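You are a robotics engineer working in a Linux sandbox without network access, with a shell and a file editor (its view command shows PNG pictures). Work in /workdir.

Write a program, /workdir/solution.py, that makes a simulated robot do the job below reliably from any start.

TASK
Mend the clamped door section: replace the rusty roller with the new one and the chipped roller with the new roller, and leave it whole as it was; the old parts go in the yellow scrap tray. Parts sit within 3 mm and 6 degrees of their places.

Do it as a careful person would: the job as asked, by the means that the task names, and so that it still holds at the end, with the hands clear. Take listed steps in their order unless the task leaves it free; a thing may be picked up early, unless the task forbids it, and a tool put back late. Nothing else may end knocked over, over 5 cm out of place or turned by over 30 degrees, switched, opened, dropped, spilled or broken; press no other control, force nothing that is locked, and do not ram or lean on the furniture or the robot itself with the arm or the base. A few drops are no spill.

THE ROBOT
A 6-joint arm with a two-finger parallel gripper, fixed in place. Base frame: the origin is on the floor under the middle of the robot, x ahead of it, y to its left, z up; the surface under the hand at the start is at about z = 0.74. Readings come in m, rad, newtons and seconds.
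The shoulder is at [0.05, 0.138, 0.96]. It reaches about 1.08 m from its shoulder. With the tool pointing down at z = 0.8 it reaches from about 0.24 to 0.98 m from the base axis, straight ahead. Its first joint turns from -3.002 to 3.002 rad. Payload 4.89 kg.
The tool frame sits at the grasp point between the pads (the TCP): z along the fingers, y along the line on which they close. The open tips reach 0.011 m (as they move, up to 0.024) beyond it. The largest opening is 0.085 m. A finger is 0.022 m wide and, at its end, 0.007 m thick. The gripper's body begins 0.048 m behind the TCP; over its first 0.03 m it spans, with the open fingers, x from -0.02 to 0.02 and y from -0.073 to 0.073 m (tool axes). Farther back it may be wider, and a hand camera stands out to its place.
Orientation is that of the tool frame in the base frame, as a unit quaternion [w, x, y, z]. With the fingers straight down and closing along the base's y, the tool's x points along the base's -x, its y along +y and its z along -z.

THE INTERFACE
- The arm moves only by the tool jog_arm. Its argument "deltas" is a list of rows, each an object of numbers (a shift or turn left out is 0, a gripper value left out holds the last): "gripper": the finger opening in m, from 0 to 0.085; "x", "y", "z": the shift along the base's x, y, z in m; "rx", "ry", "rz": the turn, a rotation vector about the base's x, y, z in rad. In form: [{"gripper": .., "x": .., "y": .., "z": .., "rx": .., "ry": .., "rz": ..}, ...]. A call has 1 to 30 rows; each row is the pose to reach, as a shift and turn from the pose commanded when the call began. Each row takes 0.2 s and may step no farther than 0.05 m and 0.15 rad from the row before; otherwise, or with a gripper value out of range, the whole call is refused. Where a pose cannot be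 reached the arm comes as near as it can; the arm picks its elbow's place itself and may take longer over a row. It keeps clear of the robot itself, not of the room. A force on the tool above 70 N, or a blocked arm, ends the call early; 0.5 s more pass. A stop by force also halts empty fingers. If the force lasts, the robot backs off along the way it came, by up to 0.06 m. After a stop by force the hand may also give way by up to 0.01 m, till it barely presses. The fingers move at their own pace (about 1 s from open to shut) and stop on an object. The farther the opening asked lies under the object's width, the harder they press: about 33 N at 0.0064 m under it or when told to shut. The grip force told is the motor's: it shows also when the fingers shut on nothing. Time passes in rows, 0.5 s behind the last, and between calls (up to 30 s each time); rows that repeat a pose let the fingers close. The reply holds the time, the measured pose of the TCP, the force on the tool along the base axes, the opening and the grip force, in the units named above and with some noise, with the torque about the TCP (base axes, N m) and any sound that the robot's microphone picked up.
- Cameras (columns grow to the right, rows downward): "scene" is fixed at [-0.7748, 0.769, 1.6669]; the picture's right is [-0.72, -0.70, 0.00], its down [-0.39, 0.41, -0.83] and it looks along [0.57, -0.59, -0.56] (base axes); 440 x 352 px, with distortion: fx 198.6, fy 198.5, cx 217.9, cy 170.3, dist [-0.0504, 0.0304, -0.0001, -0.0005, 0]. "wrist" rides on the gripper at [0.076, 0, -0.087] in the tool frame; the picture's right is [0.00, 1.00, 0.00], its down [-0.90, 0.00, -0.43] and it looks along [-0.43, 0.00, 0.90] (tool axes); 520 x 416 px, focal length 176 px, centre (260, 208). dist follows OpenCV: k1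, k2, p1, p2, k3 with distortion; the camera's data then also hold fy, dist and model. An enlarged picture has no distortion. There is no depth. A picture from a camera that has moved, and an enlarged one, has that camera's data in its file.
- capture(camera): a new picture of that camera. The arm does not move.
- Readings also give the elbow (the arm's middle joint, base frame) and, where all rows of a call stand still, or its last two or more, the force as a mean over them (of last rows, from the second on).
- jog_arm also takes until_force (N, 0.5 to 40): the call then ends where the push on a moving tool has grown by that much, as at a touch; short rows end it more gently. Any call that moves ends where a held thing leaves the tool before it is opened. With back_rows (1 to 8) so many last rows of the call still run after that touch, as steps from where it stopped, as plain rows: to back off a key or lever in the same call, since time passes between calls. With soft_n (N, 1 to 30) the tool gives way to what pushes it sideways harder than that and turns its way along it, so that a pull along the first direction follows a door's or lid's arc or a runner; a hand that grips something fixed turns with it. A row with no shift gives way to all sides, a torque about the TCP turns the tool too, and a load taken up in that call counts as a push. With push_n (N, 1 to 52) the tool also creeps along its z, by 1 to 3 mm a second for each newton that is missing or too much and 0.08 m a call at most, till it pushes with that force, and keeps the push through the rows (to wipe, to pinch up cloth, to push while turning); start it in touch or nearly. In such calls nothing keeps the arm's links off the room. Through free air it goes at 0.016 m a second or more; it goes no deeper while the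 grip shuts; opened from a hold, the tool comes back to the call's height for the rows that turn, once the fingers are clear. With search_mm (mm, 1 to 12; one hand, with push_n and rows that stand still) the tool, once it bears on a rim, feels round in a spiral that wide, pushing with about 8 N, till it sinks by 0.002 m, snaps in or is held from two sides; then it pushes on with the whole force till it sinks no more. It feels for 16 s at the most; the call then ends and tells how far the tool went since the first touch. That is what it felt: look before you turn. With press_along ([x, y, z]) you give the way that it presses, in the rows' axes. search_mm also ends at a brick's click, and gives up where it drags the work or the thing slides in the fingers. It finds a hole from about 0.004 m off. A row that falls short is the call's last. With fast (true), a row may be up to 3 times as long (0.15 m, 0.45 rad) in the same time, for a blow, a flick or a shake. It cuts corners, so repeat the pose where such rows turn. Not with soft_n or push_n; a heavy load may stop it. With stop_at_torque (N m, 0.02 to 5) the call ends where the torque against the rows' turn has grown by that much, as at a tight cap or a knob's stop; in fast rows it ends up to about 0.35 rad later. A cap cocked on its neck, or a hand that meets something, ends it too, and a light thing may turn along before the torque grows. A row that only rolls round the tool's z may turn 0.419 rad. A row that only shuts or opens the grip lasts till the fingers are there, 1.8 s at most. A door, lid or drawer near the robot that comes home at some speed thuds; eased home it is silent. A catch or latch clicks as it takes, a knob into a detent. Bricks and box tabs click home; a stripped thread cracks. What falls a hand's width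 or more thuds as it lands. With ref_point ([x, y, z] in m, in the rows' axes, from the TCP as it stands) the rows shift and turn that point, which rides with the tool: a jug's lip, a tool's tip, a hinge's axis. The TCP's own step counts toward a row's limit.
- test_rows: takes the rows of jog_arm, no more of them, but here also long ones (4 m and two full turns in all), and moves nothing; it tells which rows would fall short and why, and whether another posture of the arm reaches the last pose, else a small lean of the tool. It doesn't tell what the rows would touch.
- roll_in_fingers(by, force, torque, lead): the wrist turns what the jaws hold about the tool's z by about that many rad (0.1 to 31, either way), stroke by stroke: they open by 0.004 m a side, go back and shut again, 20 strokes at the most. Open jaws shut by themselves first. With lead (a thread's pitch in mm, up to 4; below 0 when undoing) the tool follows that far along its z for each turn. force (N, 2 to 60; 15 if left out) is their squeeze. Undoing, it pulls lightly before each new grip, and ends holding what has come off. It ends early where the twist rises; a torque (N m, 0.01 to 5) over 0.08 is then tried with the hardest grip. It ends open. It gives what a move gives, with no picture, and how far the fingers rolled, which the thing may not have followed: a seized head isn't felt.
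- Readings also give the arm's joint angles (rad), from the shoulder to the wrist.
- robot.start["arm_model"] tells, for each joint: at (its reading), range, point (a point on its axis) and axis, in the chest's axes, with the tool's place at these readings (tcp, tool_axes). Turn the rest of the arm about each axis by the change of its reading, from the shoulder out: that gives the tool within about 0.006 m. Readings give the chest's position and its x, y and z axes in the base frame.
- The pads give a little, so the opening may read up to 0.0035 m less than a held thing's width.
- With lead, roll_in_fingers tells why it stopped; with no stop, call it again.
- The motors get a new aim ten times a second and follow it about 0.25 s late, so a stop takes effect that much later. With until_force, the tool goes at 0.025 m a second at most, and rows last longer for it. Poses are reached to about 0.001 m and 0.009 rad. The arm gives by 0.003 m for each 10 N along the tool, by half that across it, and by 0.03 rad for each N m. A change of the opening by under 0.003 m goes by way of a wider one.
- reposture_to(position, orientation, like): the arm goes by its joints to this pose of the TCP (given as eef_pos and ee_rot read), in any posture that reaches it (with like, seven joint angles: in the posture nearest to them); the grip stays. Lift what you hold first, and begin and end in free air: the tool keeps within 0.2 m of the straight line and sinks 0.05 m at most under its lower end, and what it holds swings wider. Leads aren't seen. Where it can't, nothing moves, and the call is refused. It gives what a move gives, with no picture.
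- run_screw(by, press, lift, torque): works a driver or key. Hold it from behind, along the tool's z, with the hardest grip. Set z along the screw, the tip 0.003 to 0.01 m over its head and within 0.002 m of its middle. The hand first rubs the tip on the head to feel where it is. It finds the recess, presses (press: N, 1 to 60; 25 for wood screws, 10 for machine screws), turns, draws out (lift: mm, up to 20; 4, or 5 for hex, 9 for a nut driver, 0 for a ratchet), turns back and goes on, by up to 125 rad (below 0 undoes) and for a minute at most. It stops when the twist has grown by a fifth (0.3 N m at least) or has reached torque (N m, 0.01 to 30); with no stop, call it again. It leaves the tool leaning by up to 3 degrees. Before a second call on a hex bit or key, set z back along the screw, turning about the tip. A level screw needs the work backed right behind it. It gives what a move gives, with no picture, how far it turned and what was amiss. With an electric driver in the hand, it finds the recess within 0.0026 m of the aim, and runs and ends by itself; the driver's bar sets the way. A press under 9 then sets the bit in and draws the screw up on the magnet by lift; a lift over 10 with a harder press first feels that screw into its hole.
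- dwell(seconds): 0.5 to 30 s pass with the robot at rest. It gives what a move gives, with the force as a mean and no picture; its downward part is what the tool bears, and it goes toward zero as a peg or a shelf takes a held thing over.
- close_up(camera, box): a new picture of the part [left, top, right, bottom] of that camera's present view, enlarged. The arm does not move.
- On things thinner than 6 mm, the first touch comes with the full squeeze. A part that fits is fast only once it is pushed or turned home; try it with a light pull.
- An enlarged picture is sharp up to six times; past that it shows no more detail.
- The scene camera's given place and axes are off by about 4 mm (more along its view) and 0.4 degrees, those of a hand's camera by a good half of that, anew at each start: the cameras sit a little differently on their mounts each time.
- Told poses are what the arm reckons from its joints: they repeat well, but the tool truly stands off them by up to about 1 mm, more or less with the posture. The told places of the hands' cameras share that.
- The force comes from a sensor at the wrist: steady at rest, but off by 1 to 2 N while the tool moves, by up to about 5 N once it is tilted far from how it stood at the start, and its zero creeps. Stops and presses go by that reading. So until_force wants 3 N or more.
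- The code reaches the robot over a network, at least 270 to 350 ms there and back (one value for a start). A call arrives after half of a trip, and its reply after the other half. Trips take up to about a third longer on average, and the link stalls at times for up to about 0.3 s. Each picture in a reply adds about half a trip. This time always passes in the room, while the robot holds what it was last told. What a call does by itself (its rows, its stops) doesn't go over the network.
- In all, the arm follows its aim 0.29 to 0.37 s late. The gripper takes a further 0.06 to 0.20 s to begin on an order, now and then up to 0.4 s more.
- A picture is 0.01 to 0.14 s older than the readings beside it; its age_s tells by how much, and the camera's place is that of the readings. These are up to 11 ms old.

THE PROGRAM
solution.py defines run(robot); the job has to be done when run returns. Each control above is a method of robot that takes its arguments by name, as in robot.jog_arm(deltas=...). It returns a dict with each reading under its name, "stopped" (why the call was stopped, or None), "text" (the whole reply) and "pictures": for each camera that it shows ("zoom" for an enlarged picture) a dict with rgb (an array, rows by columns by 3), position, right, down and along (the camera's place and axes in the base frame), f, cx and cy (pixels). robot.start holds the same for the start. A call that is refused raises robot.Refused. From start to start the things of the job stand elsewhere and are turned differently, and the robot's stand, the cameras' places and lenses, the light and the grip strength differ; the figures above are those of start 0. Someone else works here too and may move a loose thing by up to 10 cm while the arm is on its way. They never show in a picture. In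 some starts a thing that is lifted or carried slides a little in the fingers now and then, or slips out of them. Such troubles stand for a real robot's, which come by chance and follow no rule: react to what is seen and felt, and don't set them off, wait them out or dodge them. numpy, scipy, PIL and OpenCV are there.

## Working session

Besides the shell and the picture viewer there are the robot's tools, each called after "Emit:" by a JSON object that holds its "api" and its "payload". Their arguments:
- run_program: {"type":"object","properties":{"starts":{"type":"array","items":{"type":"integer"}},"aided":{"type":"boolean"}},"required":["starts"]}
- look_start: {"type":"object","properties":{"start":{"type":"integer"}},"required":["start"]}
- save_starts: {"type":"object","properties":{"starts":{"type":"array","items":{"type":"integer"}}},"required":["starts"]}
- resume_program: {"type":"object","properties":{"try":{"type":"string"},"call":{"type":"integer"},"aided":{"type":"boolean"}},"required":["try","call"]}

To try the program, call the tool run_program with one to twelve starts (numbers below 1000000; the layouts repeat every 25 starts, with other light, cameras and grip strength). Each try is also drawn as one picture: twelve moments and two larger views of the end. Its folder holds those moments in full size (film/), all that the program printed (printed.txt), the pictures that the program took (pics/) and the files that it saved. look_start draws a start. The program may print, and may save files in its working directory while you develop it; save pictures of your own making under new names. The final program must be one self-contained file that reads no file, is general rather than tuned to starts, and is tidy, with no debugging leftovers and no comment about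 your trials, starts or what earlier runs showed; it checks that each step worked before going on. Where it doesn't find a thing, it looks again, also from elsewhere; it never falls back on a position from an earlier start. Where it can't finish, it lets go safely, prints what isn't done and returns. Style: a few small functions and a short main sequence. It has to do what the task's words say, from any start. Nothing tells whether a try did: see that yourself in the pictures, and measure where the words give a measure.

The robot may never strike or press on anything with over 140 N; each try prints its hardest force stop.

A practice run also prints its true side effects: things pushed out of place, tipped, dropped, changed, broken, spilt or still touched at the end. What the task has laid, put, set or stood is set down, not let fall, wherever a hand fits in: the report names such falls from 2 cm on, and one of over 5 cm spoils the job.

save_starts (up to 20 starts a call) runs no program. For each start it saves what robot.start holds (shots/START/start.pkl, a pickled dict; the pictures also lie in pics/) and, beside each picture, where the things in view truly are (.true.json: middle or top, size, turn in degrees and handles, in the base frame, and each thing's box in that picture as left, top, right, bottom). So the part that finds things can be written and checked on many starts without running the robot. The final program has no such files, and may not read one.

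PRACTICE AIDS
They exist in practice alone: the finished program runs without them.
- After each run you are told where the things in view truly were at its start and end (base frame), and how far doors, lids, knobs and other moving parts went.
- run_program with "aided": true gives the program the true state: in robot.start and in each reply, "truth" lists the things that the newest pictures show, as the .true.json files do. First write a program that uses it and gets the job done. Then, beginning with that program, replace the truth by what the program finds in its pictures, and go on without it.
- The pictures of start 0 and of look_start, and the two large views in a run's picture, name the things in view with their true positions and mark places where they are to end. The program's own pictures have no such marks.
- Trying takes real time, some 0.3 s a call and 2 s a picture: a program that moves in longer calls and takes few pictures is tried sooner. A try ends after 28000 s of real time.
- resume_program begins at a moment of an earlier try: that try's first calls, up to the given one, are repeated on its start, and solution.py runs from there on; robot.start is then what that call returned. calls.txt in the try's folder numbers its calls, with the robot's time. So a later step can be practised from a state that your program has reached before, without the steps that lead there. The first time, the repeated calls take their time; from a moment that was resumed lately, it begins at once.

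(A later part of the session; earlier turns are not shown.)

View /workdir/v/m.png

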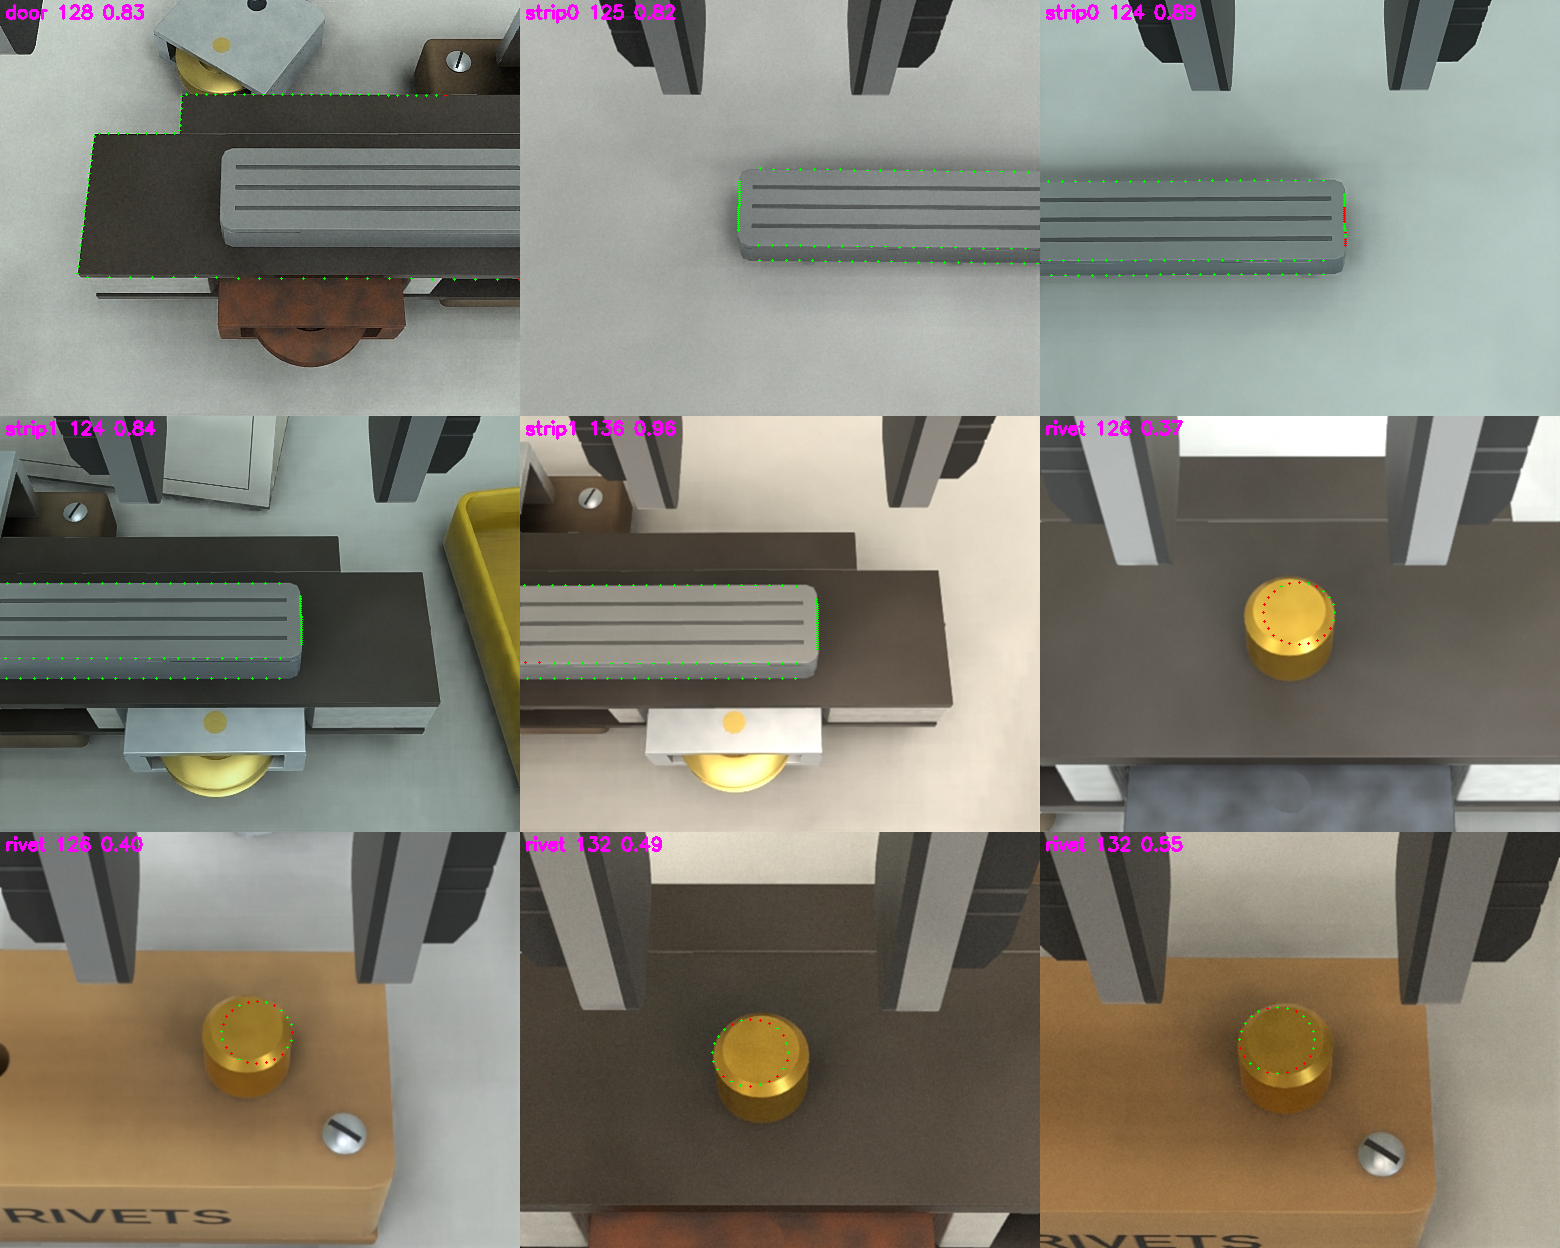

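```bash
cd /workdir && cat base.py
```

```text
"""Mends the clamped door section: both worn rollers out, two new ones in."""
from dataclasses import dataclass, replace
from itertools import product
from types import SimpleNamespace

import cv2
import numpy as np
from scipy import ndimage
from scipy.optimize import least_squares
from scipy.spatial.transform import Rotation

inv = np.linalg.inv


class Miss(Exception):
    """A step did not work out."""


# ---------------------------------------------------------------- geometry

def frame(x=0.0, y=0.0, z=0.0, yaw=0.0, pitch=0.0, roll=0.0):
    """A pose as a 4 x 4 matrix."""
    T = np.eye(4)
    T[:3, :3] = Rotation.from_euler("ZYX", [yaw, pitch, roll]).as_matrix()
    T[:3, 3] = x, y, z
    return T


def nudge(step):
    """A pose from a shift and a rotation vector."""
    T = frame(*step[:3])
    T[:3, :3] = Rotation.from_rotvec(step[3:6]).as_matrix()
    return T


def carry(T, points):
    return np.asarray(points, float) @ T[:3, :3].T + T[:3, 3]


def rotvec(T):
    return Rotation.from_matrix(T[:3, :3]).as_rotvec()


def heading(T):
    return np.arctan2(T[1, 0], T[0, 0])


def apart(A, B):
    return np.linalg.norm(A[:3, 3] - B[:3, 3])


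def level(T, z, yaw=None):
    """The level pose at height z over T."""
    return frame(T[0, 3], T[1, 3], z, heading(T) if yaw is None else yaw)


def camera_pose(picture):
    T = frame(*picture["position"])
    T[:3, :3] = np.transpose([picture["right"], picture["down"], picture["along"]])
    return T


def line(a, b, z=0.0, gap=0.003):
    """Points along an edge, each as place and tangent."""
    a, b = np.array([*a, z]), np.array([*b, z])
    length = np.linalg.norm(b - a)
    count = max(2, round(length / gap))
    return np.array([[a + (b - a) * (k + 0.5) / count, (b - a) / length] for k in range(count)])


def box(width, depth, z=0.0, gap=0.003, corner=0.002):
    x, y, c = width / 2, depth / 2, corner
    return np.vstack([line((c - x, s * y), (x - c, s * y), z, gap) for s in (-1, 1)]
                     + [line((s * x, c - y), (s * x, y - c), z, gap) for s in (-1, 1)])


def ring(x, y, radius, z=0.0, count=24):
    turns = np.linspace(0, 2 * np.pi, count, endpoint=False)
    return np.array([[(x + radius * np.cos(t), y + radius * np.sin(t), z), (-np.sin(t), np.cos(t), 0)] for t in turns])


def cloud(x, y, z, gap=0.004):
    """Points that fill a box given by its three ranges."""
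    return np.array(list(product(*(np.linspace(a, b, int(abs(b - a) / gap) + 2) for a, b in (x, y, z)))))


# Fingers down and closing along a thing's x, the camera on its -y side.
DOWN = frame(yaw=np.pi / 2, pitch=np.pi)
BENCH = 0.74
# How much wider than a part the fingers open round it.
PLAY = 0.014


# ---------------------------------------------------------------- arm

class Arm:
    """The robot's controls in terms of poses. `load` is the part in the fingers, `hold` its pose in the tool frame."""

    def __init__(self, robot):
        self.robot, self.load, self.hold, self.snapped = robot, None, None, False
        self.read(robot.start)
        self.aim = self.pose
        joint = np.array(robot.start["arm_model"]["point"]) + robot.start["chest position"]
        axis = np.array(robot.start["arm_model"]["axis"][1])
        flat = joint - np.outer((joint - joint[0]) @ axis, axis)
        self.root, self.offset = joint[0], (joint[5] - joint[0]) @ axis
        self.span = np.linalg.norm(flat[3] - flat[1]) + np.linalg.norm(flat[4] - flat[3])
        self.wrist = np.linalg.norm((joint[6] - joint[5]) @ np.cross(axis, self.pose[:3, 2]))
        self.hand = (self.pose[:3, 3] - joint[5]) @ self.pose[:3, 2]
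        self.lens = robot.start["pictures"]["wrist"]
        self.mount = inv(self.pose) @ camera_pose(self.lens)
        self.correction = np.eye(4)

    def read(self, reply):
        """Takes in a reply, keeps track of the load and notices its loss; tells what stopped the call."""
        self.pose = frame(*reply["eef_pos"])
        self.pose[:3, :3] = Rotation.from_quat(np.roll(reply["ee_rot"], -1)).as_matrix()
        self.width = reply["gripper_width"]
        self.snapped |= "snap" in reply.get("text", "")
        if self.load:
            self.load.pose = self.pose @ self.hold
            if self.width < self.load.width - 0.008 or "left the tool" in reply["text"]:
                name, self.load, self.aim = self.load.name, None, self.pose
                raise Miss(f"the {name} slipped out of the fingers")
        return reply.get("stopped")

    def posture(self, T):
        """How far the arm is stretched (1 is straight) and the last joint's angle at a tool pose."""
        w = T[:3, 3] - self.hand * T[:3, 2] - self.root
        swing = np.arctan2(w[1], w[0]) - np.arcsin(min(1, self.offset / np.hypot(w[0], w[1])))
        axis = np.array([-np.sin(swing), np.cos(swing), 0])
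        out = np.cross(T[:3, 2], axis)
        out /= np.linalg.norm(out)
        stretch = np.linalg.norm(w - self.offset * axis - self.wrist * out) / self.span
        return stretch, np.arctan2(out @ T[:3, 1], -out @ T[:3, 0])

    def reaches(self, *poses):
        return all(0.3 < stretch < 0.988 and abs(roll) < 2.98 for stretch, roll in map(self.posture, poses))

    def move(self, goal, step=0.04, gripper=None, **options):
        """Goes straight to a pose, rolling the hand the way round that the last joint allows; tells what stopped it."""
        start = self.aim
        roll = self.posture(goal)[1] - self.posture(start)[1]
        shift = goal[:3, 3] - start[:3, 3]
        swing = rotvec(goal @ frame(yaw=-roll) @ inv(start))
        count = int(max(np.linalg.norm(shift) / step, (abs(roll) + np.linalg.norm(swing)) / 0.13)) + 1
        path = [nudge([0, 0, 0, *swing * s]) @ start @ frame(yaw=roll * s) for s in np.arange(1, count + 1) / count]
        for k, T in enumerate(path):
            T[:3, 3] = start[:3, 3] + shift * (k + 1) / count
        path.append(path[-1])
        for leg in (path[k:k + 22] for k in range(0, len(path), 22)):
            rows = [dict(zip(("x", "y", "z", "rx", "ry", "rz"), map(float, [*(T - self.aim)[:3, 3], *rotvec(T @ inv(self.aim))])))
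                    for T in leg]
            if gripper is not None:
                rows[0]["gripper"] = gripper
            stopped = self.read(self.robot.jog_arm(deltas=rows, **options))
            self.aim = leg[-1]
            if stopped or apart(self.aim, self.pose) > 0.01:
                self.aim = self.pose
                return stopped or "the arm fell short"
        # Rows count from the commanded pose, which is not told: the readings pull its estimate along.
        if apart(self.aim, self.pose) < 0.002:
            lag = inv(self.aim) @ self.pose
            self.aim = self.aim @ nudge(0.35 * np.r_[lag[:3, 3], rotvec(lag)])

    def go(self, goal, gripper=None):
        stopped = self.move(goal, gripper=gripper)
        if stopped:
            raise Miss(stopped)

    def feel(self, goal, force, step=0.002):
        """Creeps toward a pose; tells whether something stopped the hand."""
        return self.move(goal, step, until_force=force)

    def grip(self, opening):
        self.read(self.robot.jog_arm(deltas=[{"gripper": opening}, {}, {}]))

    def release(self):
        self.load = None
        self.grip(min(0.085, self.width + PLAY))

    def feel_round(self, along, millimetres):
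        """Spirals on a rim till the load finds its opening, and pushes it in."""
        self.read(self.robot.jog_arm(deltas=[{}] * 3, push_n=8, search_mm=millimetres, press_along=along.tolist()))
        self.aim = self.pose

    def rise(self, z):
        """Goes up to at least that height."""
        if self.pose[2, 3] < z - 0.002:
            self.go(frame(z=z - self.aim[2, 3]) @ self.aim)

    def hover(self, place, height):
        """Points the hand at a place from that high above it, leaning back as far as its reach asks for."""
        for lean in np.arange(0, 1.0, 0.1):
            T = place @ frame(roll=lean) @ frame(z=height / np.cos(lean)) @ DOWN
            if self.reaches(T):
                return self.go(T)

    def zoom(self, place, radius):
        """An enlarged picture of what lies round a place."""
        x, y, z = carry(inv(self.pose @ self.mount), place[:3, 3])
        rows, columns = self.lens["rgb"].shape[:2]
        half = np.clip(self.lens["f"] * radius / z, rows / 12, rows / 2) * np.array([columns / rows, 1])
        middle = np.array([self.lens["cx"], self.lens["cy"]]) + self.lens["f"] * np.array([x, y]) / z
        middle = np.clip(middle, half, [columns, rows] - half)
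        window = np.round([*middle - half, *middle + half]).astype(int).tolist()
        return View(self.robot.close_up(camera="wrist", box=window)["pictures"]["zoom"], self.correction)
```

```bash
cd /workdir && cat vis.py && cat mk.sh && cat log.py && cat trace.py
```

```text
# ---------------------------------------------------------------- pictures

class View:
    """A picture with the camera's pose."""

    def __init__(self, picture, correction):
        self.picture, self.rgb = picture, picture["rgb"].astype(np.float32)
        self.f, self.middle = picture["f"], np.array([picture["cx"], picture["cy"]]) - 0.5
        self.camera = camera_pose(picture) @ correction

    def pixel(self, points):
        p = carry(inv(self.camera), points)
        return self.middle + self.f * p[..., :2] / np.maximum(p[..., 2:], 1e-3)

    def sample(self, pixels):
        """The colours at these pixels; NaN outside the picture."""
        grid = pixels.astype(np.float32).reshape(-1, pixels.shape[-2], 2)
        colours = cv2.remap(self.rgb, grid, None, cv2.INTER_LINEAR, borderValue=(np.nan,) * 3)
        return colours.reshape(*pixels.shape[:-1], 3)

    def beside_hand(self, points):
        """The colours at these points; NaN from the fingertips on, where the hand may hide them."""
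        pixels = self.pixel(points)
        pixels[pixels[..., 1] > self.middle[1] + 0.09 * self.f] = -9
        return self.sample(pixels)

    def colours(self, points):
        """The colours at those of the points that are in plain view."""
        colours = self.beside_hand(points)
        return colours[~np.isnan(colours[:, 0])]

    def tint(self, pose, x, y, radius):
        """The usual colour on a circle of a thing's top face."""
        colours = self.sample(self.pixel(carry(pose, ring(x, y, radius)[:, 0])))
        colours = colours[~np.isnan(colours[:, 0])]
        return np.median(colours, 0) + 5 if len(colours) else np.full(3, np.nan)

    def plan(self, plane, radius, cell):
        """The picture down to the fingertips as seen from straight above on a plane, rows along its y."""
        ticks = np.arange(-round(radius / cell), round(radius / cell) + 1) * cell
        x, y = np.meshgrid(ticks, ticks)
        return self.beside_hand(carry(plane, np.dstack([x, y, 0 * x]))), ticks

    def search(self, outline, plane, radius, cell, turns, count=1):
        """The poses on a plane at which an outline best meets the picture's edges."""
        half = int(np.linalg.norm(outline[:, 0], axis=1).max() / cell) + 1
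        image, ticks = self.plan(plane, radius + half * cell, cell)
        image, ticks = np.log(image + 20), ticks[half:]
        gx, gy = (np.nan_to_num(cv2.Sobel(image, -1, *d) / 8) for d in ((1, 0), (0, 1)))
        field = ((gx + 1j * gy) ** 2).sum(2) / ((gx ** 2 + gy ** 2).sum(2) + 0.001)
        field = cv2.GaussianBlur(np.dstack([field.real, field.imag]).astype(np.float32), (0, 0), 0.7)
        scores = []
        for turn in turns:
            place, tangent = (carry(frame(yaw=turn), outline[:, k]) for k in (0, 1))
            across = -(tangent[:, 0] + 1j * tangent[:, 1]) ** 2 / len(outline)
            template = np.zeros((2 * half + 1, 2 * half + 1, 2), np.float32)
            column, row = (np.round(place[:, :2] / cell).astype(int) + half).T
            np.add.at(template, (row, column), np.c_[across.real, across.imag])
            scores.append(cv2.matchTemplate(field, template, cv2.TM_CCORR))
        best, which = np.max(scores, 0), np.argmax(scores, 0)
        rows, columns = np.nonzero(best == ndimage.maximum_filter(best, int(1.5 * half)))
        order = np.argsort(-best[rows, columns])[:count]
        return [plane @ frame(ticks[c], ticks[r], 0, turns[which[r, c]]) for r, c in zip(rows[order], columns[order])]

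    def edges(self, outline, pose, reach):
        """For each point of an outline: the nearest clear edge across it, the way across, how clear it is,
        and whether the picture shows it."""
        points = carry(pose, outline[:, 0])
        at = self.pixel(points)
        along = self.pixel(carry(pose, outline[:, 0] + 1e-4 * outline[:, 1])) - at
        along /= np.linalg.norm(along, axis=1, keepdims=True)
        across = along[:, ::-1] * (1, -1)
        reach = max(1.5, reach * self.f / np.linalg.norm(points - self.camera[:3, 3], axis=1).min())
        steps = np.arange(-int(2 * reach) - 6, int(2 * reach) + 7) / 2
        lines = at[:, None] + steps[:, None] * across[:, None]
        profile = np.log(np.mean([self.sample(lines + k * along[:, None]) for k in (-1, 0, 1)], 0) + 20)
        slope = np.nan_to_num(np.linalg.norm(ndimage.gaussian_filter1d(profile, 1.6, 1, 1), axis=2)) * 2
        peak = (slope >= np.roll(slope, 1, 1)) & (slope > np.roll(slope, -1, 1)) & (abs(steps) <= reach)
        merit = peak * slope / (slope + 0.03) * np.exp(-(steps / reach) ** 2)
        k = np.clip(merit.argmax(1), 1, len(steps) - 2)
        a, b, c = (slope[np.arange(len(k)), k + d] for d in (-1, 0, 1))
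        offset = steps[k] + np.clip((a - c) / (a - 2 * b + c - 1e-9), -1, 1) / 4
        clear = (merit.max(1) > 0) * b ** 2 / (b ** 2 + 0.015 ** 2)
        return at + offset[:, None] * across, across, clear, ~np.isnan(profile).any((1, 2))


def fit(views, outline, pose, reach=0.004, free=(0, 1, 5)):
    """Draws an outline onto the edges in the views; gives its pose and the share of it that was found."""
    def moved(x):
        step = np.zeros(6)
        step[list(free)] = x
        return pose @ nudge(step)

    def misses(x):
        points = carry(moved(x), outline[:, 0])
        return ((np.vstack([view.pixel(points) for view in views]) - at) * across).sum(1)

    for reach in np.geomspace(reach, 0.0008, 4):
        at, across, clear, shown = map(np.concatenate, zip(*(view.edges(outline, pose, reach) for view in views)))
        x = least_squares(lambda x: np.r_[misses(x) * clear, 20 * x], np.zeros(len(free)), loss="cauchy",
                          f_scale=reach * 600, x_scale=1e-3).x
        share = np.sum(clear * shown * (abs(misses(x)) < 1.5)) / max(shown.sum(), 0.4 * len(outline))
        pose = moved(x)
    return pose, share

#!/bin/bash
cd /workdir
cat base.py vis.py job.py > dev.py
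if [ "$1" = final ]; then cp dev.py solution.py; else cat dev.py trace.py log.py > solution.py; fi
python3 -c "import ast;ast.parse(open('solution.py').read())"; wc -l dev.py


# ================= development harness =================
import time as _time, traceback as _tb, pickle as _pk
_LOG = open('log.txt', 'w'); _S = {'D': np.eye(4), 'n': 0, 'depth': 0, 'pics': [], 'arm': None, 'true': {}}
def _p(T):
    E = inv(_S['D']) @ T
    return '(%.4f %.4f %.4f y%.1f)' % (*E[:3, 3], np.degrees(heading(E)))
def _fmt(x):
    if isinstance(x, np.ndarray) and x.shape == (4, 4): return _p(x) if x[2, 3] > 0.5 else 'rel' + _fmt(np.r_[x[:3, 3]]) + 'lean%.0f' % np.degrees(np.arccos(min(1, abs(x[2, 2]))))
    if isinstance(x, np.ndarray): return np.array2string(x, precision=4, suppress_small=True) if x.size < 10 else '..'
    if isinstance(x, float): return '%.4f' % x
    if hasattr(x, 'name'): return x.name + ('' if x.pose is None else _p(x.pose))
    if isinstance(x, (tuple, list)): return '[' + ' '.join(map(_fmt, x)) + ']' if len(x) < 7 else '[..]'
    return str(x) if isinstance(x, (str, int, bool, type(None), np.bool_)) else '.'
def note(*a):
    print('  ' * _S['depth'] + ' '.join(map(_fmt, a)), file=_LOG, flush=True)
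def _true(r, radius):
    return [f"{t['name'][:7]}{_p(frame(*t.get('centre', t.get('top')), np.radians(t.get('yaw', 0))))}t{t.get('tilt')}" for t in r.get('truth') or []
            if t.get('tilt') is not None and np.linalg.norm(np.array(t.get('centre', t.get('top'))) - _S['tcp']) < radius]
class _Proxy:
    def __init__(s, r): s._r = r; s.start = r.start; s.Refused = r.Refused
    def __getattr__(s, name):
        def call(**k):
            r = getattr(s._r, name)(**k); _S['n'] += 1; arm = _S['arm']
            if name in ('close_up', 'capture'):
                pic = list(r['pictures'].values())[0]
                _S['pics'].append(dict(pic, n=_S['n'], T=arm.pose, C=arm.correction, truth=r.get('truth'), load=arm.load and arm.load.name, hold=arm.hold))
                note(f"#{_S['n']} pic{len(_S['pics'])-1}", *_true(r, 0.1))
                if arm.load and r.get('truth'):
                    P = arm.load.pose
                    near = [t for t in r['truth'] if t.get('tilt') is not None and t['name'].endswith(arm.load.name[-5:]) and np.linalg.norm(np.array(t['centre']) - P[:3, 3]) < 0.04]
                    for t in near: note('HELD', t['name'], carry(inv(P), t['centre']) + [0, 0, arm.load.size[2] / 2], 'tilt', t['tilt'], 'want %.0f' % np.degrees(np.arccos(min(1, P[2, 2]))))
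            elif 'eef_pos' in r:
                T = frame(*r['eef_pos']); T[:3, :3] = Rotation.from_quat(np.roll(r['ee_rot'], -1)).as_matrix(); _S['tcp'] = T[:3, 3]
                F = _S['D'][:3, :3].T @ r['force']
                extra = {a: b for a, b in r.items() if a not in _S['keys'] and not a.startswith(('joints allow', 'stop', 'mean', 'heard')) and a not in ('stopped', 'text', 'pictures', 'truth')}
                snd = [l for l in r['text'].splitlines() if 'sound' in l.lower() or 'hear' in l.lower()]
                note(f"#{_S['n']} t{r['clock']:.0f}", name[:3], len(k.get('deltas', [])), *[f'{a}={b}' for a, b in k.items() if a != 'deltas'], T @ inv(DOWN), 'lean%.0f' % np.degrees(np.arccos(min(1, -T[2, 2]))),
                     'F(%.1f %.1f %.1f)' % tuple(F), 'w%.4f' % r['gripper_width'], (r['stopped'] or '')[:48], *snd, 'EXTRA ' + str(extra) if extra else '')
            return r
        return call
def _wrap(f, name, quiet=False):
    def g(*a, **k):
        if not quiet: note('>', name, *[x for x in a if _fmt(x) != '.'])
        _S['depth'] += 1
        try: r = f(*a, **k)
        except Exception as e:
            _S['depth'] -= 1; note('!', name, repr(e)); raise
        _S['depth'] -= 1
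        if name == 'find_door': _S['D'] = level(r, 0)
        if name == 'measure' and a[1] is DOOR: note('door moved by', r[0]); _S['D'] = level(r[0], 0)
        if name == 'calibrate': note('cal', np.r_[a[0].correction[:3, 3], rotvec(a[0].correction)])
        if name == 'locate': note('<', name, a[2])
        elif r is not None: note('<', name, r)
        return r
    return g
for _n in _TRACE: globals()[_n] = _wrap(globals()[_n], _n, _n in ('fit', 'covered', 'seen_hold', 'loose_grip'))
_init, _feel = Arm.__init__, Arm.feel
def _init2(self, robot): _S['arm'] = self; _init(self, robot)
def _feel2(self, goal, force, step=0.002):
    if self.load and force != 6 and force != 35 and self.robot.start.get('truth') is not None: self.zoom(self.pose @ frame(z=0.025), 0.04)
    return _feel(self, goal, force, step)
Arm.__init__, Arm.feel = _init2, _feel2
_run = run
def run(robot):
    _S['keys'] = set(robot.start); _S['tcp'] = np.array(robot.start['eef_pos'])
    try: _run(_Proxy(robot))
    except Exception: note(_tb.format_exc()); print('CRASH', _tb.format_exc()[-70:].splitlines()[-1])
    _pk.dump({'pics': _S['pics'], 'D': _S['D']}, open('pics.pkl', 'wb'))
_TRACE = 'fit find_door locate calibrate measure seen_hold free_place loose_grip covered tray_place take set_down take_strip take_loose_roller move_rivet let_go survey park_strip park_rivet scrap_roller insert_roller refit_rivet refit_strip'.split()
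```

```bash
cd /workdir && cat job.py
```

```text
# ---------------------------------------------------------------- the parts
# A thing's pose is that of the middle of its top face. The door's x runs along it, its y into the pockets.

@dataclass(eq=False)
class Part:
    """How a thing is known in a picture, how wide it is in the fingers, and where it was last seen or held."""
    name: str
    outline: np.ndarray
    size: tuple
    cell: float
    turns: object
    test: object
    width: float = 0.0
    free: tuple = (0, 1, 5)
    pose: np.ndarray = None

    @property
    def body(self):
        x, y, z = self.size
        return np.array([(-x / 2, x / 2), (-y / 2, y / 2), (-z, 0)])


def yellow(colours):
    red, green, blue = np.transpose(colours)
    return (green > 1.5 * blue) & (red > 0.85 * green) & (red < 1.6 * green)


def is_new_roller(view, pose):
    """Bare metal, with a dark rivet hole and a brass axle."""
    face, hole, axle = view.tint(pose, 0, 0, 0.02), view.tint(pose, 0, 0.0105, 0.0028), view.tint(pose, 0, -0.0135, 0.0015)
    warmth = (axle[0] / axle[2]) / (face[0] / face[2])
    return face.max() < 1.4 * face.min() and hole.sum() < 0.62 * face.sum() and 1.5 < warmth < 3


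def is_worn_roller(view, pose):
    face, hole = view.tint(pose, 0, 0, 0.02), view.tint(pose, 0, 0.0105, 0.0028)
    return hole.sum() < 0.8 * face.sum() and not is_new_roller(view, pose)


def is_tray(view, pose):
    """Yellow inside the rim and none round it."""
    inside, outside = (yellow(view.colours(carry(pose, edge[:, 0]))) for edge in (box(0.112, 0.152), box(0.17, 0.21, -0.015)))
    return inside.sum() > 0.8 * len(inside) and outside.sum() < 0.2 * len(outside)


def is_block(view, pose):
    """Wood with two dark holes."""
    face = view.tint(pose, 0, 0, 0.012)
    return face[0] > 1.2 * face[2] and all(view.tint(pose, x, 0, 0.0025).sum() < 0.7 * face.sum() for x in HOLES)


def is_rivet(view, pose):
    return yellow(view.tint(pose, 0, 0, 0.003))


def by_outline_alone(view, pose):
    return True


HOLES = (-0.022, 0.022)
HALF_ROUND = np.radians(range(-90, 90, 2))
NEW = Part("new roller", np.vstack([box(0.052, 0.045, corner=0.003), ring(0, 0.0105, 0.0039, count=30),
                                    ring(0, -0.0135, 0.0035, count=16)]),
           (0.052, 0.045, 0.019), 0.0015, np.radians(range(0, 360, 6)), is_new_roller, 0.052)
WORN = replace(NEW, name="worn roller", test=is_worn_roller)
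TRAY = Part("scrap tray", box(0.124, 0.164, gap=0.005, corner=0.008), (0.124, 0.164, 0.03), 0.003, HALF_ROUND, is_tray)
BLOCK = Part("rivet block", np.vstack([box(0.09, 0.044, gap=0.005, corner=0.004)] + [ring(x, 0, 0.004) for x in HOLES]),
             (0.09, 0.044, 0.03), 0.0015, HALF_ROUND[::2], is_block)
STRIP = Part("cover strip", np.vstack([box(0.38, 0.024, gap=0.004, corner=0.004)]
                                      + [line((x, -0.008), (x, 0.008), gap=0.001) for x in (-0.19, 0.19)]),
             (0.38, 0.024, 0.014), 0.003, np.radians(range(-90, 90)), by_outline_alone, 0.024)
RIVET = Part("rivet", ring(0, 0, 0.0055), (0.014, 0.014, 0.037), 0.0005, [0], is_rivet, 0.014, (0, 1))
DOOR = Part("door section", np.vstack(
    [line((-0.23, -0.021), (0.23, -0.021), gap=0.006)] + [edge for s in (-1, 1) for edge in (
        line((s * 0.23, -0.021), (s * 0.23, 0.024), gap=0.002), line((s * 0.204, 0.024), (s * 0.23, 0.024)),
        line((s * 0.204, 0.024), (s * 0.204, 0.038), gap=0.002), line((s * 0.12, 0.038), (s * 0.204, 0.038)),
        line((s * 0.067, 0.027), (s * 0.067, 0.07), 0.005), line((s * 0.093, 0.027), (s * 0.093, 0.07), 0.005))]),
    (0.46, 0.06, 0.052), 0.003, np.radians(range(-20, 21)), by_outline_alone, free=(0, 1, 2, 5))
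DOOR_TOP = BENCH + DOOR.size[2]
# The height at which the hand and what it holds pass over the door.
CLEAR = DOOR_TOP + 0.06
# The door with its strip, clamps, feet and rollers, as boxes.
DOOR_SOLIDS = np.array([[(-0.23, 0.23), (-0.021, 0.024), (-0.03, 0)], [(-0.204, 0.204), (-0.021, 0.038), (-0.03, 0)],
                        [(-0.19, 0.19), (-0.012, 0.012), (0, 0.014)]]
                       + [[(x - 0.013, x + 0.013), (0.027, 0.072), (-0.03, 0.013)] for x in (-0.08, 0.08)]
                       + [[(x - 0.04, x + 0.04), (-0.025, 0.08), (-0.052, -0.027)] for x in (-0.08, 0.08)]
                       + [[(x - 0.026, x + 0.026), (-0.043, 0), (-0.024, -0.005)] for x in (-0.165, 0.165)])
# The tool's pose on a part.
STRIP_GRIP = frame(z=0.012, yaw=np.pi / 2) @ DOWN
RIVET_GRIP = frame(z=0.0155) @ DOWN
WHEEL_GRIP = frame(0, -0.0235, 0.0045) @ DOWN


def fingertip(opening):
    """How far the fingers reach beyond the tool point."""
    return np.interp(opening, [0, 0.03, 0.052, 0.064, 0.085], [0.0244, 0.024, 0.0213, 0.019, 0.0115])


def fingers(opening):
    """Points of the fingers and their linkage in the tool frame."""
    y = opening / 2
    return np.vstack([cloud((-0.011, 0.011), (s * y, s * (y + 0.012)), (-0.024, fingertip(opening))) for s in (-1, 1)]
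                     + [cloud((-0.015, 0.015), (-y - 0.033, y + 0.033), (-0.09, -0.024), 0.01)])


def hand(opening):
    """Points of the fingers, the hand's body and its camera."""
    return np.vstack([fingers(opening), cloud((-0.054, 0.04), (-0.04, 0.04), (-0.2, -0.08), 0.02),
                      cloud((0.04, 0.098), (-0.015, 0.015), (-0.115, -0.08), 0.015)])


# ---------------------------------------------------------------- finding things

def spot(view, part, near, radius):
    """The pose of the nearest such part that a picture shows round a place, or None."""
    found = [fit([view], part.outline, guess, 2 * part.cell, part.free)
             for guess in view.search(part.outline, near, radius, part.cell, part.turns, 4)]
    return min((pose for pose, share in found if share > 0.55 and part.test(view, pose)),
               key=lambda T: apart(T, near), default=None)


def look(arm, part, place):
    """Follows up a part seen round a place; gives a picture from right above it, or None."""
    for _ in range(3):
        arm.hover(place, BENCH + 0.3 - place[2, 3])
        view = arm.zoom(place, max(0.2, 0.55 * part.size[0]))
        pose = spot(view, part, place, 0.22)
        if pose is None:
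            return None
        if apart(pose, place) < 0.03:
            part.pose = pose
            return view
        place = level(pose, place[2, 3], heading(place))


def locate(arm, door, part):
    """Looks for a part where it was last, then all over the bench; gives a picture from above it."""
    x, y, _ = carry(inv(door), part.pose[:3, 3])
    places = [(part.pose, DOOR_TOP)] if abs(x) < 0.23 and -0.021 < y < 0.038 else []
    places.append((part.pose, BENCH))
    for grid in (product((-0.33, 0, 0.33), (0.12, -0.18)), product((-0.5, -0.17, 0.17, 0.5), (0.2, -0.05))):
        places += sorted(((door @ frame(x, y), BENCH) for x, y in grid), key=lambda place: apart(place[0], part.pose))
    arm.rise(CLEAR + 0.04)
    for place, ground in places:
        view = look(arm, part, level(place, ground + part.size[2], heading(door)))
        if view:
            return view
    raise Miss(f"no {part.name} was found")


def find_door(arm):
    """Sweeps the bench for the door section; gives its rough pose."""
    door, whole = replace(DOOR), np.vstack([DOOR.outline, STRIP.outline + [(0, 0, STRIP.size[2]), (0, 0, 0)]])
    x, y, _ = arm.pose[:3, 3] - arm.root
    arm.rise(BENCH + 0.3)
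    for bearing in sorted((-1.0, -0.5, 0, 0.5, 1.0), key=lambda bearing: abs(bearing - np.arctan2(y, x))):
        front = frame(*arm.root[:2], 0, bearing - np.pi / 2)
        arm.move(front @ frame(0, 0.5, BENCH + 0.41, roll=0.35) @ DOWN, gripper=0.085)
        plane = front @ frame(0, 0.65, DOOR_TOP)
        if look(arm, door, arm.zoom(plane, 1).search(whole, plane, 0.45, 0.005, HALF_ROUND)[0]):
            return level(door.pose, DOOR_TOP)
    raise Miss("the door section was not found")


def calibrate(arm, block):
    """Finds how the camera sits on its mount from three views of the rivet block; gives the block's pose."""
    holes = [(x, 0, 0) for x in HOLES]
    pictures, seen = [], []
    for turn, height in ((0, 0.1), (1.5, 0.1), (-1.5, 0.06)):
        arm.hover(block @ frame(yaw=turn), height)
        view = arm.zoom(block, 0.05)
        pose = view.search(BLOCK.outline, block, 0.03, 0.001, np.radians([-4, 0, 4]))[0]
        pose, _ = fit([view], BLOCK.outline, pose, 0.003, (0, 1, 2, 5))
        pictures.append(view.picture)
        seen.append(view.pixel(carry(pose, holes)))

    def misses(x):
        points = carry(block @ frame(x[6], x[7], 0, x[8]), holes)
        pixels = [View(picture, nudge(x)).pixel(points) for picture in pictures]
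        return np.r_[np.ravel(pixels) - np.ravel(seen), x[:3] / 0.005, x[3:6] / 0.008]

    result = least_squares(misses, np.zeros(9), x_scale=1e-3)
    if abs(result.fun).max() > 4:
        raise Miss("the views of the rivet block disagree")
    arm.correction = nudge(result.x)
    return block @ frame(*result.x[6:8], 0, result.x[8])


def measure(arm, part, guess):
    """The exact pose of the strip or the door, and the close pictures of its ends from which it comes."""
    arm.rise(CLEAR + 0.04)
    views = []
    for end in sorted((guess @ frame(x) for x in (-0.18, 0.18)), key=lambda T: apart(T, arm.pose)):
        arm.hover(end, 0.1)
        views.append(arm.zoom(end, 0.06))
    pose, share = max((fit(views, part.outline, guess @ frame(y=y), 0.004) for y in (0, -0.005, 0.005)), key=lambda found: found[1])
    if share < 0.7:
        raise Miss(f"the ends of the {part.name} are not where they should be")
    return pose, views


def recheck(arm, part):
    """A last look at a small part from just above it."""
    view = arm.zoom(part.pose, 0.7 * part.size[0])
    pose, share = fit([view], part.outline, part.pose, 0.003, part.free)
    if share < 0.5 or not part.test(view, pose):
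        raise Miss(f"the {part.name} is not where it was")
    part.pose = pose


def seen_hold(arm):
    """The load's pose in the tool frame, as the camera sees it."""
    pose, _ = fit([arm.zoom(arm.load.pose, 0.04)], arm.load.outline, arm.load.pose, 0.003)
    return inv(arm.pose) @ pose


# ---------------------------------------------------------------- room for the hand

def elbow_room(view, door, middle, radius, own=()):
    """From a picture, a function that tells how far some points stay from all that stands round a place.

    The door is known; anything else but bare bench and the own (pose, box) pairs is taken for a steep hill."""
    cell = 0.003
    plane = level(middle, BENCH, heading(door))
    image, ticks = view.plan(plane, radius, cell)
    image = cv2.GaussianBlur(np.log(image + 20), (0, 0), 0.6)
    slope = np.nan_to_num(np.hypot(*(np.linalg.norm(d, axis=2) for d in np.gradient(image, axis=(0, 1)))), nan=1)
    known = np.zeros(slope.shape, np.uint8)
    eye = carry(inv(plane), view.camera[:3, 3])
    for pose, solid in [(door, solid) for solid in DOOR_SOLIDS] + list(own):
        rays = carry(inv(plane) @ pose, list(product(*solid))) - eye
        shade = eye[:2] - rays[:, :2] * eye[2] / rays[:, 2:]
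        cv2.fillConvexPoly(known, cv2.convexHull(np.round((shade - ticks[0]) / cell).astype(np.int32)), 1)
    known = ndimage.distance_transform_edt(known == 0) < 5
    # Soft shadows have no sharp edge in them.
    edges = ndimage.binary_propagation((slope > 0.12) & ~known, np.ones((3, 3)), (slope > 0.05) & ~known)
    labels, _ = ndimage.label(ndimage.binary_opening(~edges, iterations=2))
    central = labels[np.hypot(*np.meshgrid(ticks, ticks)) < radius / 2]
    bare = labels == np.bincount(central[central > 0], minlength=1).argmax()
    beside = cell * (ndimage.distance_transform_edt(bare) - ndimage.distance_transform_edt(~bare))

    def clearance(points):
        x, y, z = carry(inv(plane), points).T
        side = ndimage.map_coordinates(beside, (np.array([y, x]) - ticks[0]) / cell, order=1, mode="nearest")
        local = carry(inv(door), points)[:, None]
        gaps = np.maximum(DOOR_SOLIDS[..., 0] - local, local - DOOR_SOLIDS[..., 1]).max(2)
        return min(gaps.min(), np.maximum(side, side + (z - 0.02) / 3).min())
    return clearance


def roomiest(arm, clearance, points, options, enough):
    """Of (tool pose, cost) pairs, the pose in reach that leaves the points on the tool most room for its cost."""
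    def merit(option):
        T, cost = option
        room = clearance(carry(T, points))
        return min(room, enough) + 4 * min(room, 0.003) - cost - 0.0003 * abs(arm.posture(T)[1])

    options = [(T, cost) for T, cost in options if arm.reaches(T, frame(z=0.16) @ T)]
    if not options:
        raise Miss("the place is out of reach")
    return max(options, key=merit)[0]


def free_place(arm, door, part, grip, wish, turns=(0,)):
    """A pose for a part on bare bench before the door, near the wished place."""
    middle = level(door @ frame(wish[0] / 2, -0.18), BENCH + part.size[2])
    arm.rise(CLEAR + 0.04)
    arm.hover(middle, 0.28)
    clearance = elbow_room(arm.zoom(middle, 0.3), door, middle, 0.36)
    points = np.vstack([fingers(0.07), carry(inv(grip), cloud(*part.body, 0.01))])
    options = [(level(door @ frame(x, y, 0, turn), middle[2, 3]) @ grip, 0.05 * np.hypot(x - wish[0], y - wish[1]) + 0.005 * abs(turn))
               for x in np.arange(-0.24, 0.25, 0.03) for y in np.arange(-0.29, -0.08, 0.02) for turn in turns]
    return roomiest(arm, clearance, points, options, 0.035) @ inv(grip)


def loose_grip(arm, clearance, roller):
    """The grip on a loose roller for which there is most room."""
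    opening = roller.width + PLAY
    ways = [(y, turn, 0.08 * abs(y)) for y in (-0.026, -0.02, -0.01, 0, 0.01, 0.02) for turn in (0, np.pi)]
    ways += [(-0.005, turn, 0.003) for turn in (-np.pi / 2, np.pi / 2)]
    options = [(roller.pose @ frame(0, y, 0.011 * abs(lean) - 0.015, turn, roll=lean) @ frame(z=fingertip(opening)) @ DOWN,
                cost + 0.005 * abs(lean)) for y, turn, cost in ways for lean in np.arange(-0.6, 0.61, 0.15)]
    return inv(roller.pose) @ roomiest(arm, clearance, hand(opening), options, 0.012)


def covered(view, pose):
    """How much of the tray's floor under a roller's pose is hidden by something."""
    points = carry(pose, cloud((-0.02, 0.02), (-0.02, 0.02), (-0.008, -0.008)))
    return 1 - yellow(view.colours(points)).sum() / len(points)


def tray_place(arm, site):
    """A pose in the free half of the tray, tipped up as far as the arm's reach asks for."""
    view = locate(arm, site.door, site.tray)
    flat = min((site.tray.pose @ frame(0, y, -0.007) for y in (0.033, -0.031)), key=lambda T: max(covered(view, T), 0.2))
    heel = frame(0, -0.0225, -0.019)
    for lean in np.arange(0, 0.9, 0.05):
        pose = flat @ heel @ frame(roll=lean) @ inv(heel)
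        if arm.reaches(pose @ WHEEL_GRIP, frame(z=0.09) @ pose @ WHEEL_GRIP):
            return pose
    raise Miss("the scrap tray is out of reach")


# ---------------------------------------------------------------- handling

def travel(arm, goal, height=CLEAR, gripper=None):
    """Goes up, over at that height, and down to a pose."""
    arm.rise(height)
    arm.go(frame(z=max(0, height - goal[2, 3])) @ goal, gripper)
    arm.go(goal)


def take(arm, part, grip, last_look=True):
    """Comes down on a part and grips it."""
    travel(arm, frame(z=0.035) @ part.pose @ grip, gripper=part.width + PLAY)
    if last_look:
        recheck(arm, part)
        arm.go(frame(z=0.03) @ part.pose @ grip)
    if arm.feel(part.pose @ grip, 6, 0.003):
        raise Miss(f"the fingers met something on their way to the {part.name}")
    arm.grip(0)
    if abs(arm.width - part.width) > 0.005:
        raise Miss(f"the {part.name} is not in the fingers")
    arm.load, arm.hold = part, inv(arm.pose) @ part.pose


def pull(arm, goal, step):
    """Draws the load out of its seat, and lets go of it if it is stuck."""
    if arm.feel(goal, 35, step):
        name = arm.load.name
        arm.release()
        raise Miss(f"the {name} is stuck")


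def set_down(arm, pose):
    """Lowers the load to a pose till it bears on something, and lets go."""
    goal = pose @ inv(arm.hold)
    travel(arm, frame(z=0.025) @ goal)
    if not arm.feel(frame(z=-0.012) @ goal, 3, 0.0015):
        raise Miss(f"the {arm.load.name} found nothing to rest on")
    arm.release()
    arm.rise(CLEAR)


def take_strip(arm, site):
    if apart(site.strip.pose, site.strip_seat) > 0.002:
        locate(arm, site.door, site.strip)
        site.strip.pose, _ = measure(arm, site.strip, site.strip.pose)
    take(arm, site.strip, STRIP_GRIP, last_look=False)
    pull(arm, frame(z=0.02) @ arm.aim, 0.003)


def take_loose_roller(arm, site, roller, pocket):
    """Takes a roller by its wheel end; one that lies elsewhere or askew is first laid before the pocket."""
    for _ in range(3):
        view = locate(arm, site.door, roller)
        clearance = elbow_room(view, site.door, roller.pose, 0.16, [(roller.pose, roller.body + [(0, 0), (-0.01, 0), (0, 0)])])
        off, tool = inv(pocket) @ roller.pose, roller.pose @ WHEEL_GRIP
        if (abs(off[0, 3]) < 0.2 and off[1, 3] < 0 and abs(heading(off)) < 0.9 and arm.reaches(tool)
                and clearance(carry(tool, fingers(roller.width + PLAY))) > 0.003):
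            return take(arm, roller, WHEEL_GRIP)
        grip = loose_grip(arm, clearance, roller)
        place = free_place(arm, site.door, roller, grip, ((inv(site.door) @ pocket)[0, 3], -0.12), (0, -0.8, 0.8, -1.6, 1.6))
        arm.go(frame(z=0.16) @ roller.pose @ grip, roller.width + PLAY)
        take(arm, roller, grip)
        set_down(arm, place)
    raise Miss(f"the {roller.name} could not be laid ready")


def move_rivet(arm, start, hole, force):
    """Takes a rivet from one hole and pushes it into another; tells whether it snapped home."""
    if not arm.load:
        take(arm, replace(RIVET, pose=start), RIVET_GRIP)
        pull(arm, frame(z=0.03) @ arm.aim, 0.004)
    goal = hole @ inv(arm.hold)
    travel(arm, frame(z=0.034) @ goal, CLEAR + 0.015)
    arm.snapped = False
    arm.feel(frame(z=-0.008) @ goal, force)
    if arm.pose[2, 3] > goal[2, 3] + 0.008:
        arm.feel_round(-hole[:3, 2], 6)
    if arm.pose[2, 3] > goal[2, 3] + 0.008:
        raise Miss("the rivet did not go into its hole")
    return arm.snapped


def let_go(arm, site):
    """Puts down safely what is still held."""
    if arm.load and arm.load.name == RIVET.name:
        move_rivet(arm, None, site.stand, 5)
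    elif arm.load is site.strip:
        set_down(arm, site.parking)
    elif arm.load:
        set_down(arm, free_place(arm, site.door, arm.load, inv(arm.hold), ((inv(site.door) @ arm.pose)[0, 3], -0.12)))
    arm.release()


# ---------------------------------------------------------------- the steps
# Each step can be begun again after a miss, with or without its part in the fingers.

def survey(arm, site):
    """Finds the door, the rivet block and the rusty end."""
    door = find_door(arm)
    block = replace(BLOCK, pose=door @ frame(-0.3, -0.05))
    locate(arm, door, block)
    site.stand = calibrate(arm, block.pose) @ frame(HOLES[1], 0, 0.011)
    site.door, views = measure(arm, DOOR, door)
    site.strip_seat = site.door @ frame(z=0.014)
    site.strip.pose, site.tray.pose = site.strip_seat, site.door @ frame(0.3)

    def redness(pocket):
        red, green, _ = min(views, key=lambda view: apart(view.camera, pocket)).tint(pocket, 0, -0.0165, 0.004)
        return red / green

    pockets = sorted((site.door @ frame(x, -0.0105, -0.005) for x in (-0.165, 0.165)), key=redness, reverse=True)
    for end, pocket in zip(site.ends, pockets):
        end.pocket, end.rivet_seat = pocket, pocket @ frame(0, 0.0105, 0.016)
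        end.worn.pose, end.new.pose = pocket, site.door @ frame(-0.25, 0.1)


def park_strip(arm, site):
    if not arm.load:
        site.parking = free_place(arm, site.door, STRIP, STRIP_GRIP, (0, -0.26))
        take_strip(arm, site)
    set_down(arm, site.parking)


def park_rivet(arm, site, end):
    move_rivet(arm, end.rivet_seat, site.stand, 5)
    arm.release()


def scrap_roller(arm, site, end):
    place = tray_place(arm, site)
    if not arm.load and apart(end.worn.pose, end.pocket) < 0.025:
        take(arm, end.worn, WHEEL_GRIP, last_look=False)
        pull(arm, end.pocket @ frame(y=-0.045) @ inv(arm.hold), 0.003)
    elif not arm.load:
        take_loose_roller(arm, site, end.worn, end.pocket)
    travel(arm, frame(z=0.08) @ place @ inv(arm.hold))
    tray = site.tray.pose
    if not is_tray(arm.zoom(tray, 0.2), tray):
        raise Miss("the scrap tray has moved")
    set_down(arm, place)
    view = locate(arm, site.door, site.tray)
    if covered(view, site.tray.pose @ inv(tray) @ level(place, tray[2, 3] - 0.007)) < 0.4:
        raise Miss(f"the {end.worn.name} is not in the tray")


def insert_roller(arm, site, end):
    if arm.load:
        let_go(arm, site)
    take_loose_roller(arm, site, end.new, end.pocket)
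    gripped = seen_hold(arm)
    mouth, past_home = (end.pocket @ frame(0, y, 0.0008) @ inv(arm.hold) for y in (-0.04, 0.004))
    travel(arm, mouth, mouth[2, 3] + 0.004)
    if apart(seen_hold(arm), gripped) > 0.001:
        raise Miss("the new roller has slid in the fingers")
    arm.feel(past_home, 6, 0.0025)
    if apart(end.new.pose, end.pocket) > 0.003:
        arm.feel_round(end.pocket[:3, 1], 3)
    if apart(end.new.pose, end.pocket) > 0.003:
        arm.go(mouth)
        raise Miss("the new roller did not go into its pocket")
    arm.release()


def refit_rivet(arm, site, end):
    if not move_rivet(arm, site.stand, end.rivet_seat, 20):
        raise Miss("the rivet did not snap home")
    arm.release()


def refit_strip(arm, site):
    if arm.load:
        let_go(arm, site)
    take_strip(arm, site)
    goal = site.strip_seat @ inv(arm.hold)
    travel(arm, frame(z=0.02) @ goal)
    arm.snapped = False
    arm.feel(frame(z=-0.008) @ goal, 12, 0.0015)
    if not arm.snapped:
        raise Miss("the cover strip did not snap home")
    arm.release()
    site.strip.pose, _ = measure(arm, site.strip, site.strip_seat)
    if apart(site.strip.pose, site.strip_seat) > 0.002:
        raise Miss("the cover strip sits askew")


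def withdraw(arm, site):
    let_go(arm, site)
    arm.rise(BENCH + 0.3)


def insist(arm, site, step, *arguments):
    """Tries a step till it works, a few times at most; tells whether it did."""
    for attempt in range(6):
        try:
            if attempt:
                if not arm.load:
                    arm.release()
                arm.rise(CLEAR)
            step(arm, site, *arguments)
            return True
        except (Miss, arm.robot.Refused) as miss:
            print(f"Miss: {miss}")
    return False


def run(robot):
    arm = Arm(robot)
    ends = [SimpleNamespace(worn=replace(WORN, name=f"{flaw} roller"), new=replace(NEW)) for flaw in ("rusty", "chipped")]
    site = SimpleNamespace(ends=ends, strip=replace(STRIP), tray=replace(TRAY))
    steps = [("find the door section", survey), ("take off the cover strip", park_strip)]
    for end in ends:
        steps += [(f"draw the {end.worn.name}'s rivet", park_rivet, end), (f"put the {end.worn.name} in the tray", scrap_roller, end),
                  ("slide a new roller in", insert_roller, end), ("push its rivet home", refit_rivet, end)]
    steps.append(("put the cover strip back", refit_strip))
    while steps and insist(arm, site, *steps[0][1:]):
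        steps.pop(0)
    insist(arm, site, withdraw)
    print("Not done: " + "; ".join(step[0] for step in steps) if steps else "The door section is mended.")
```

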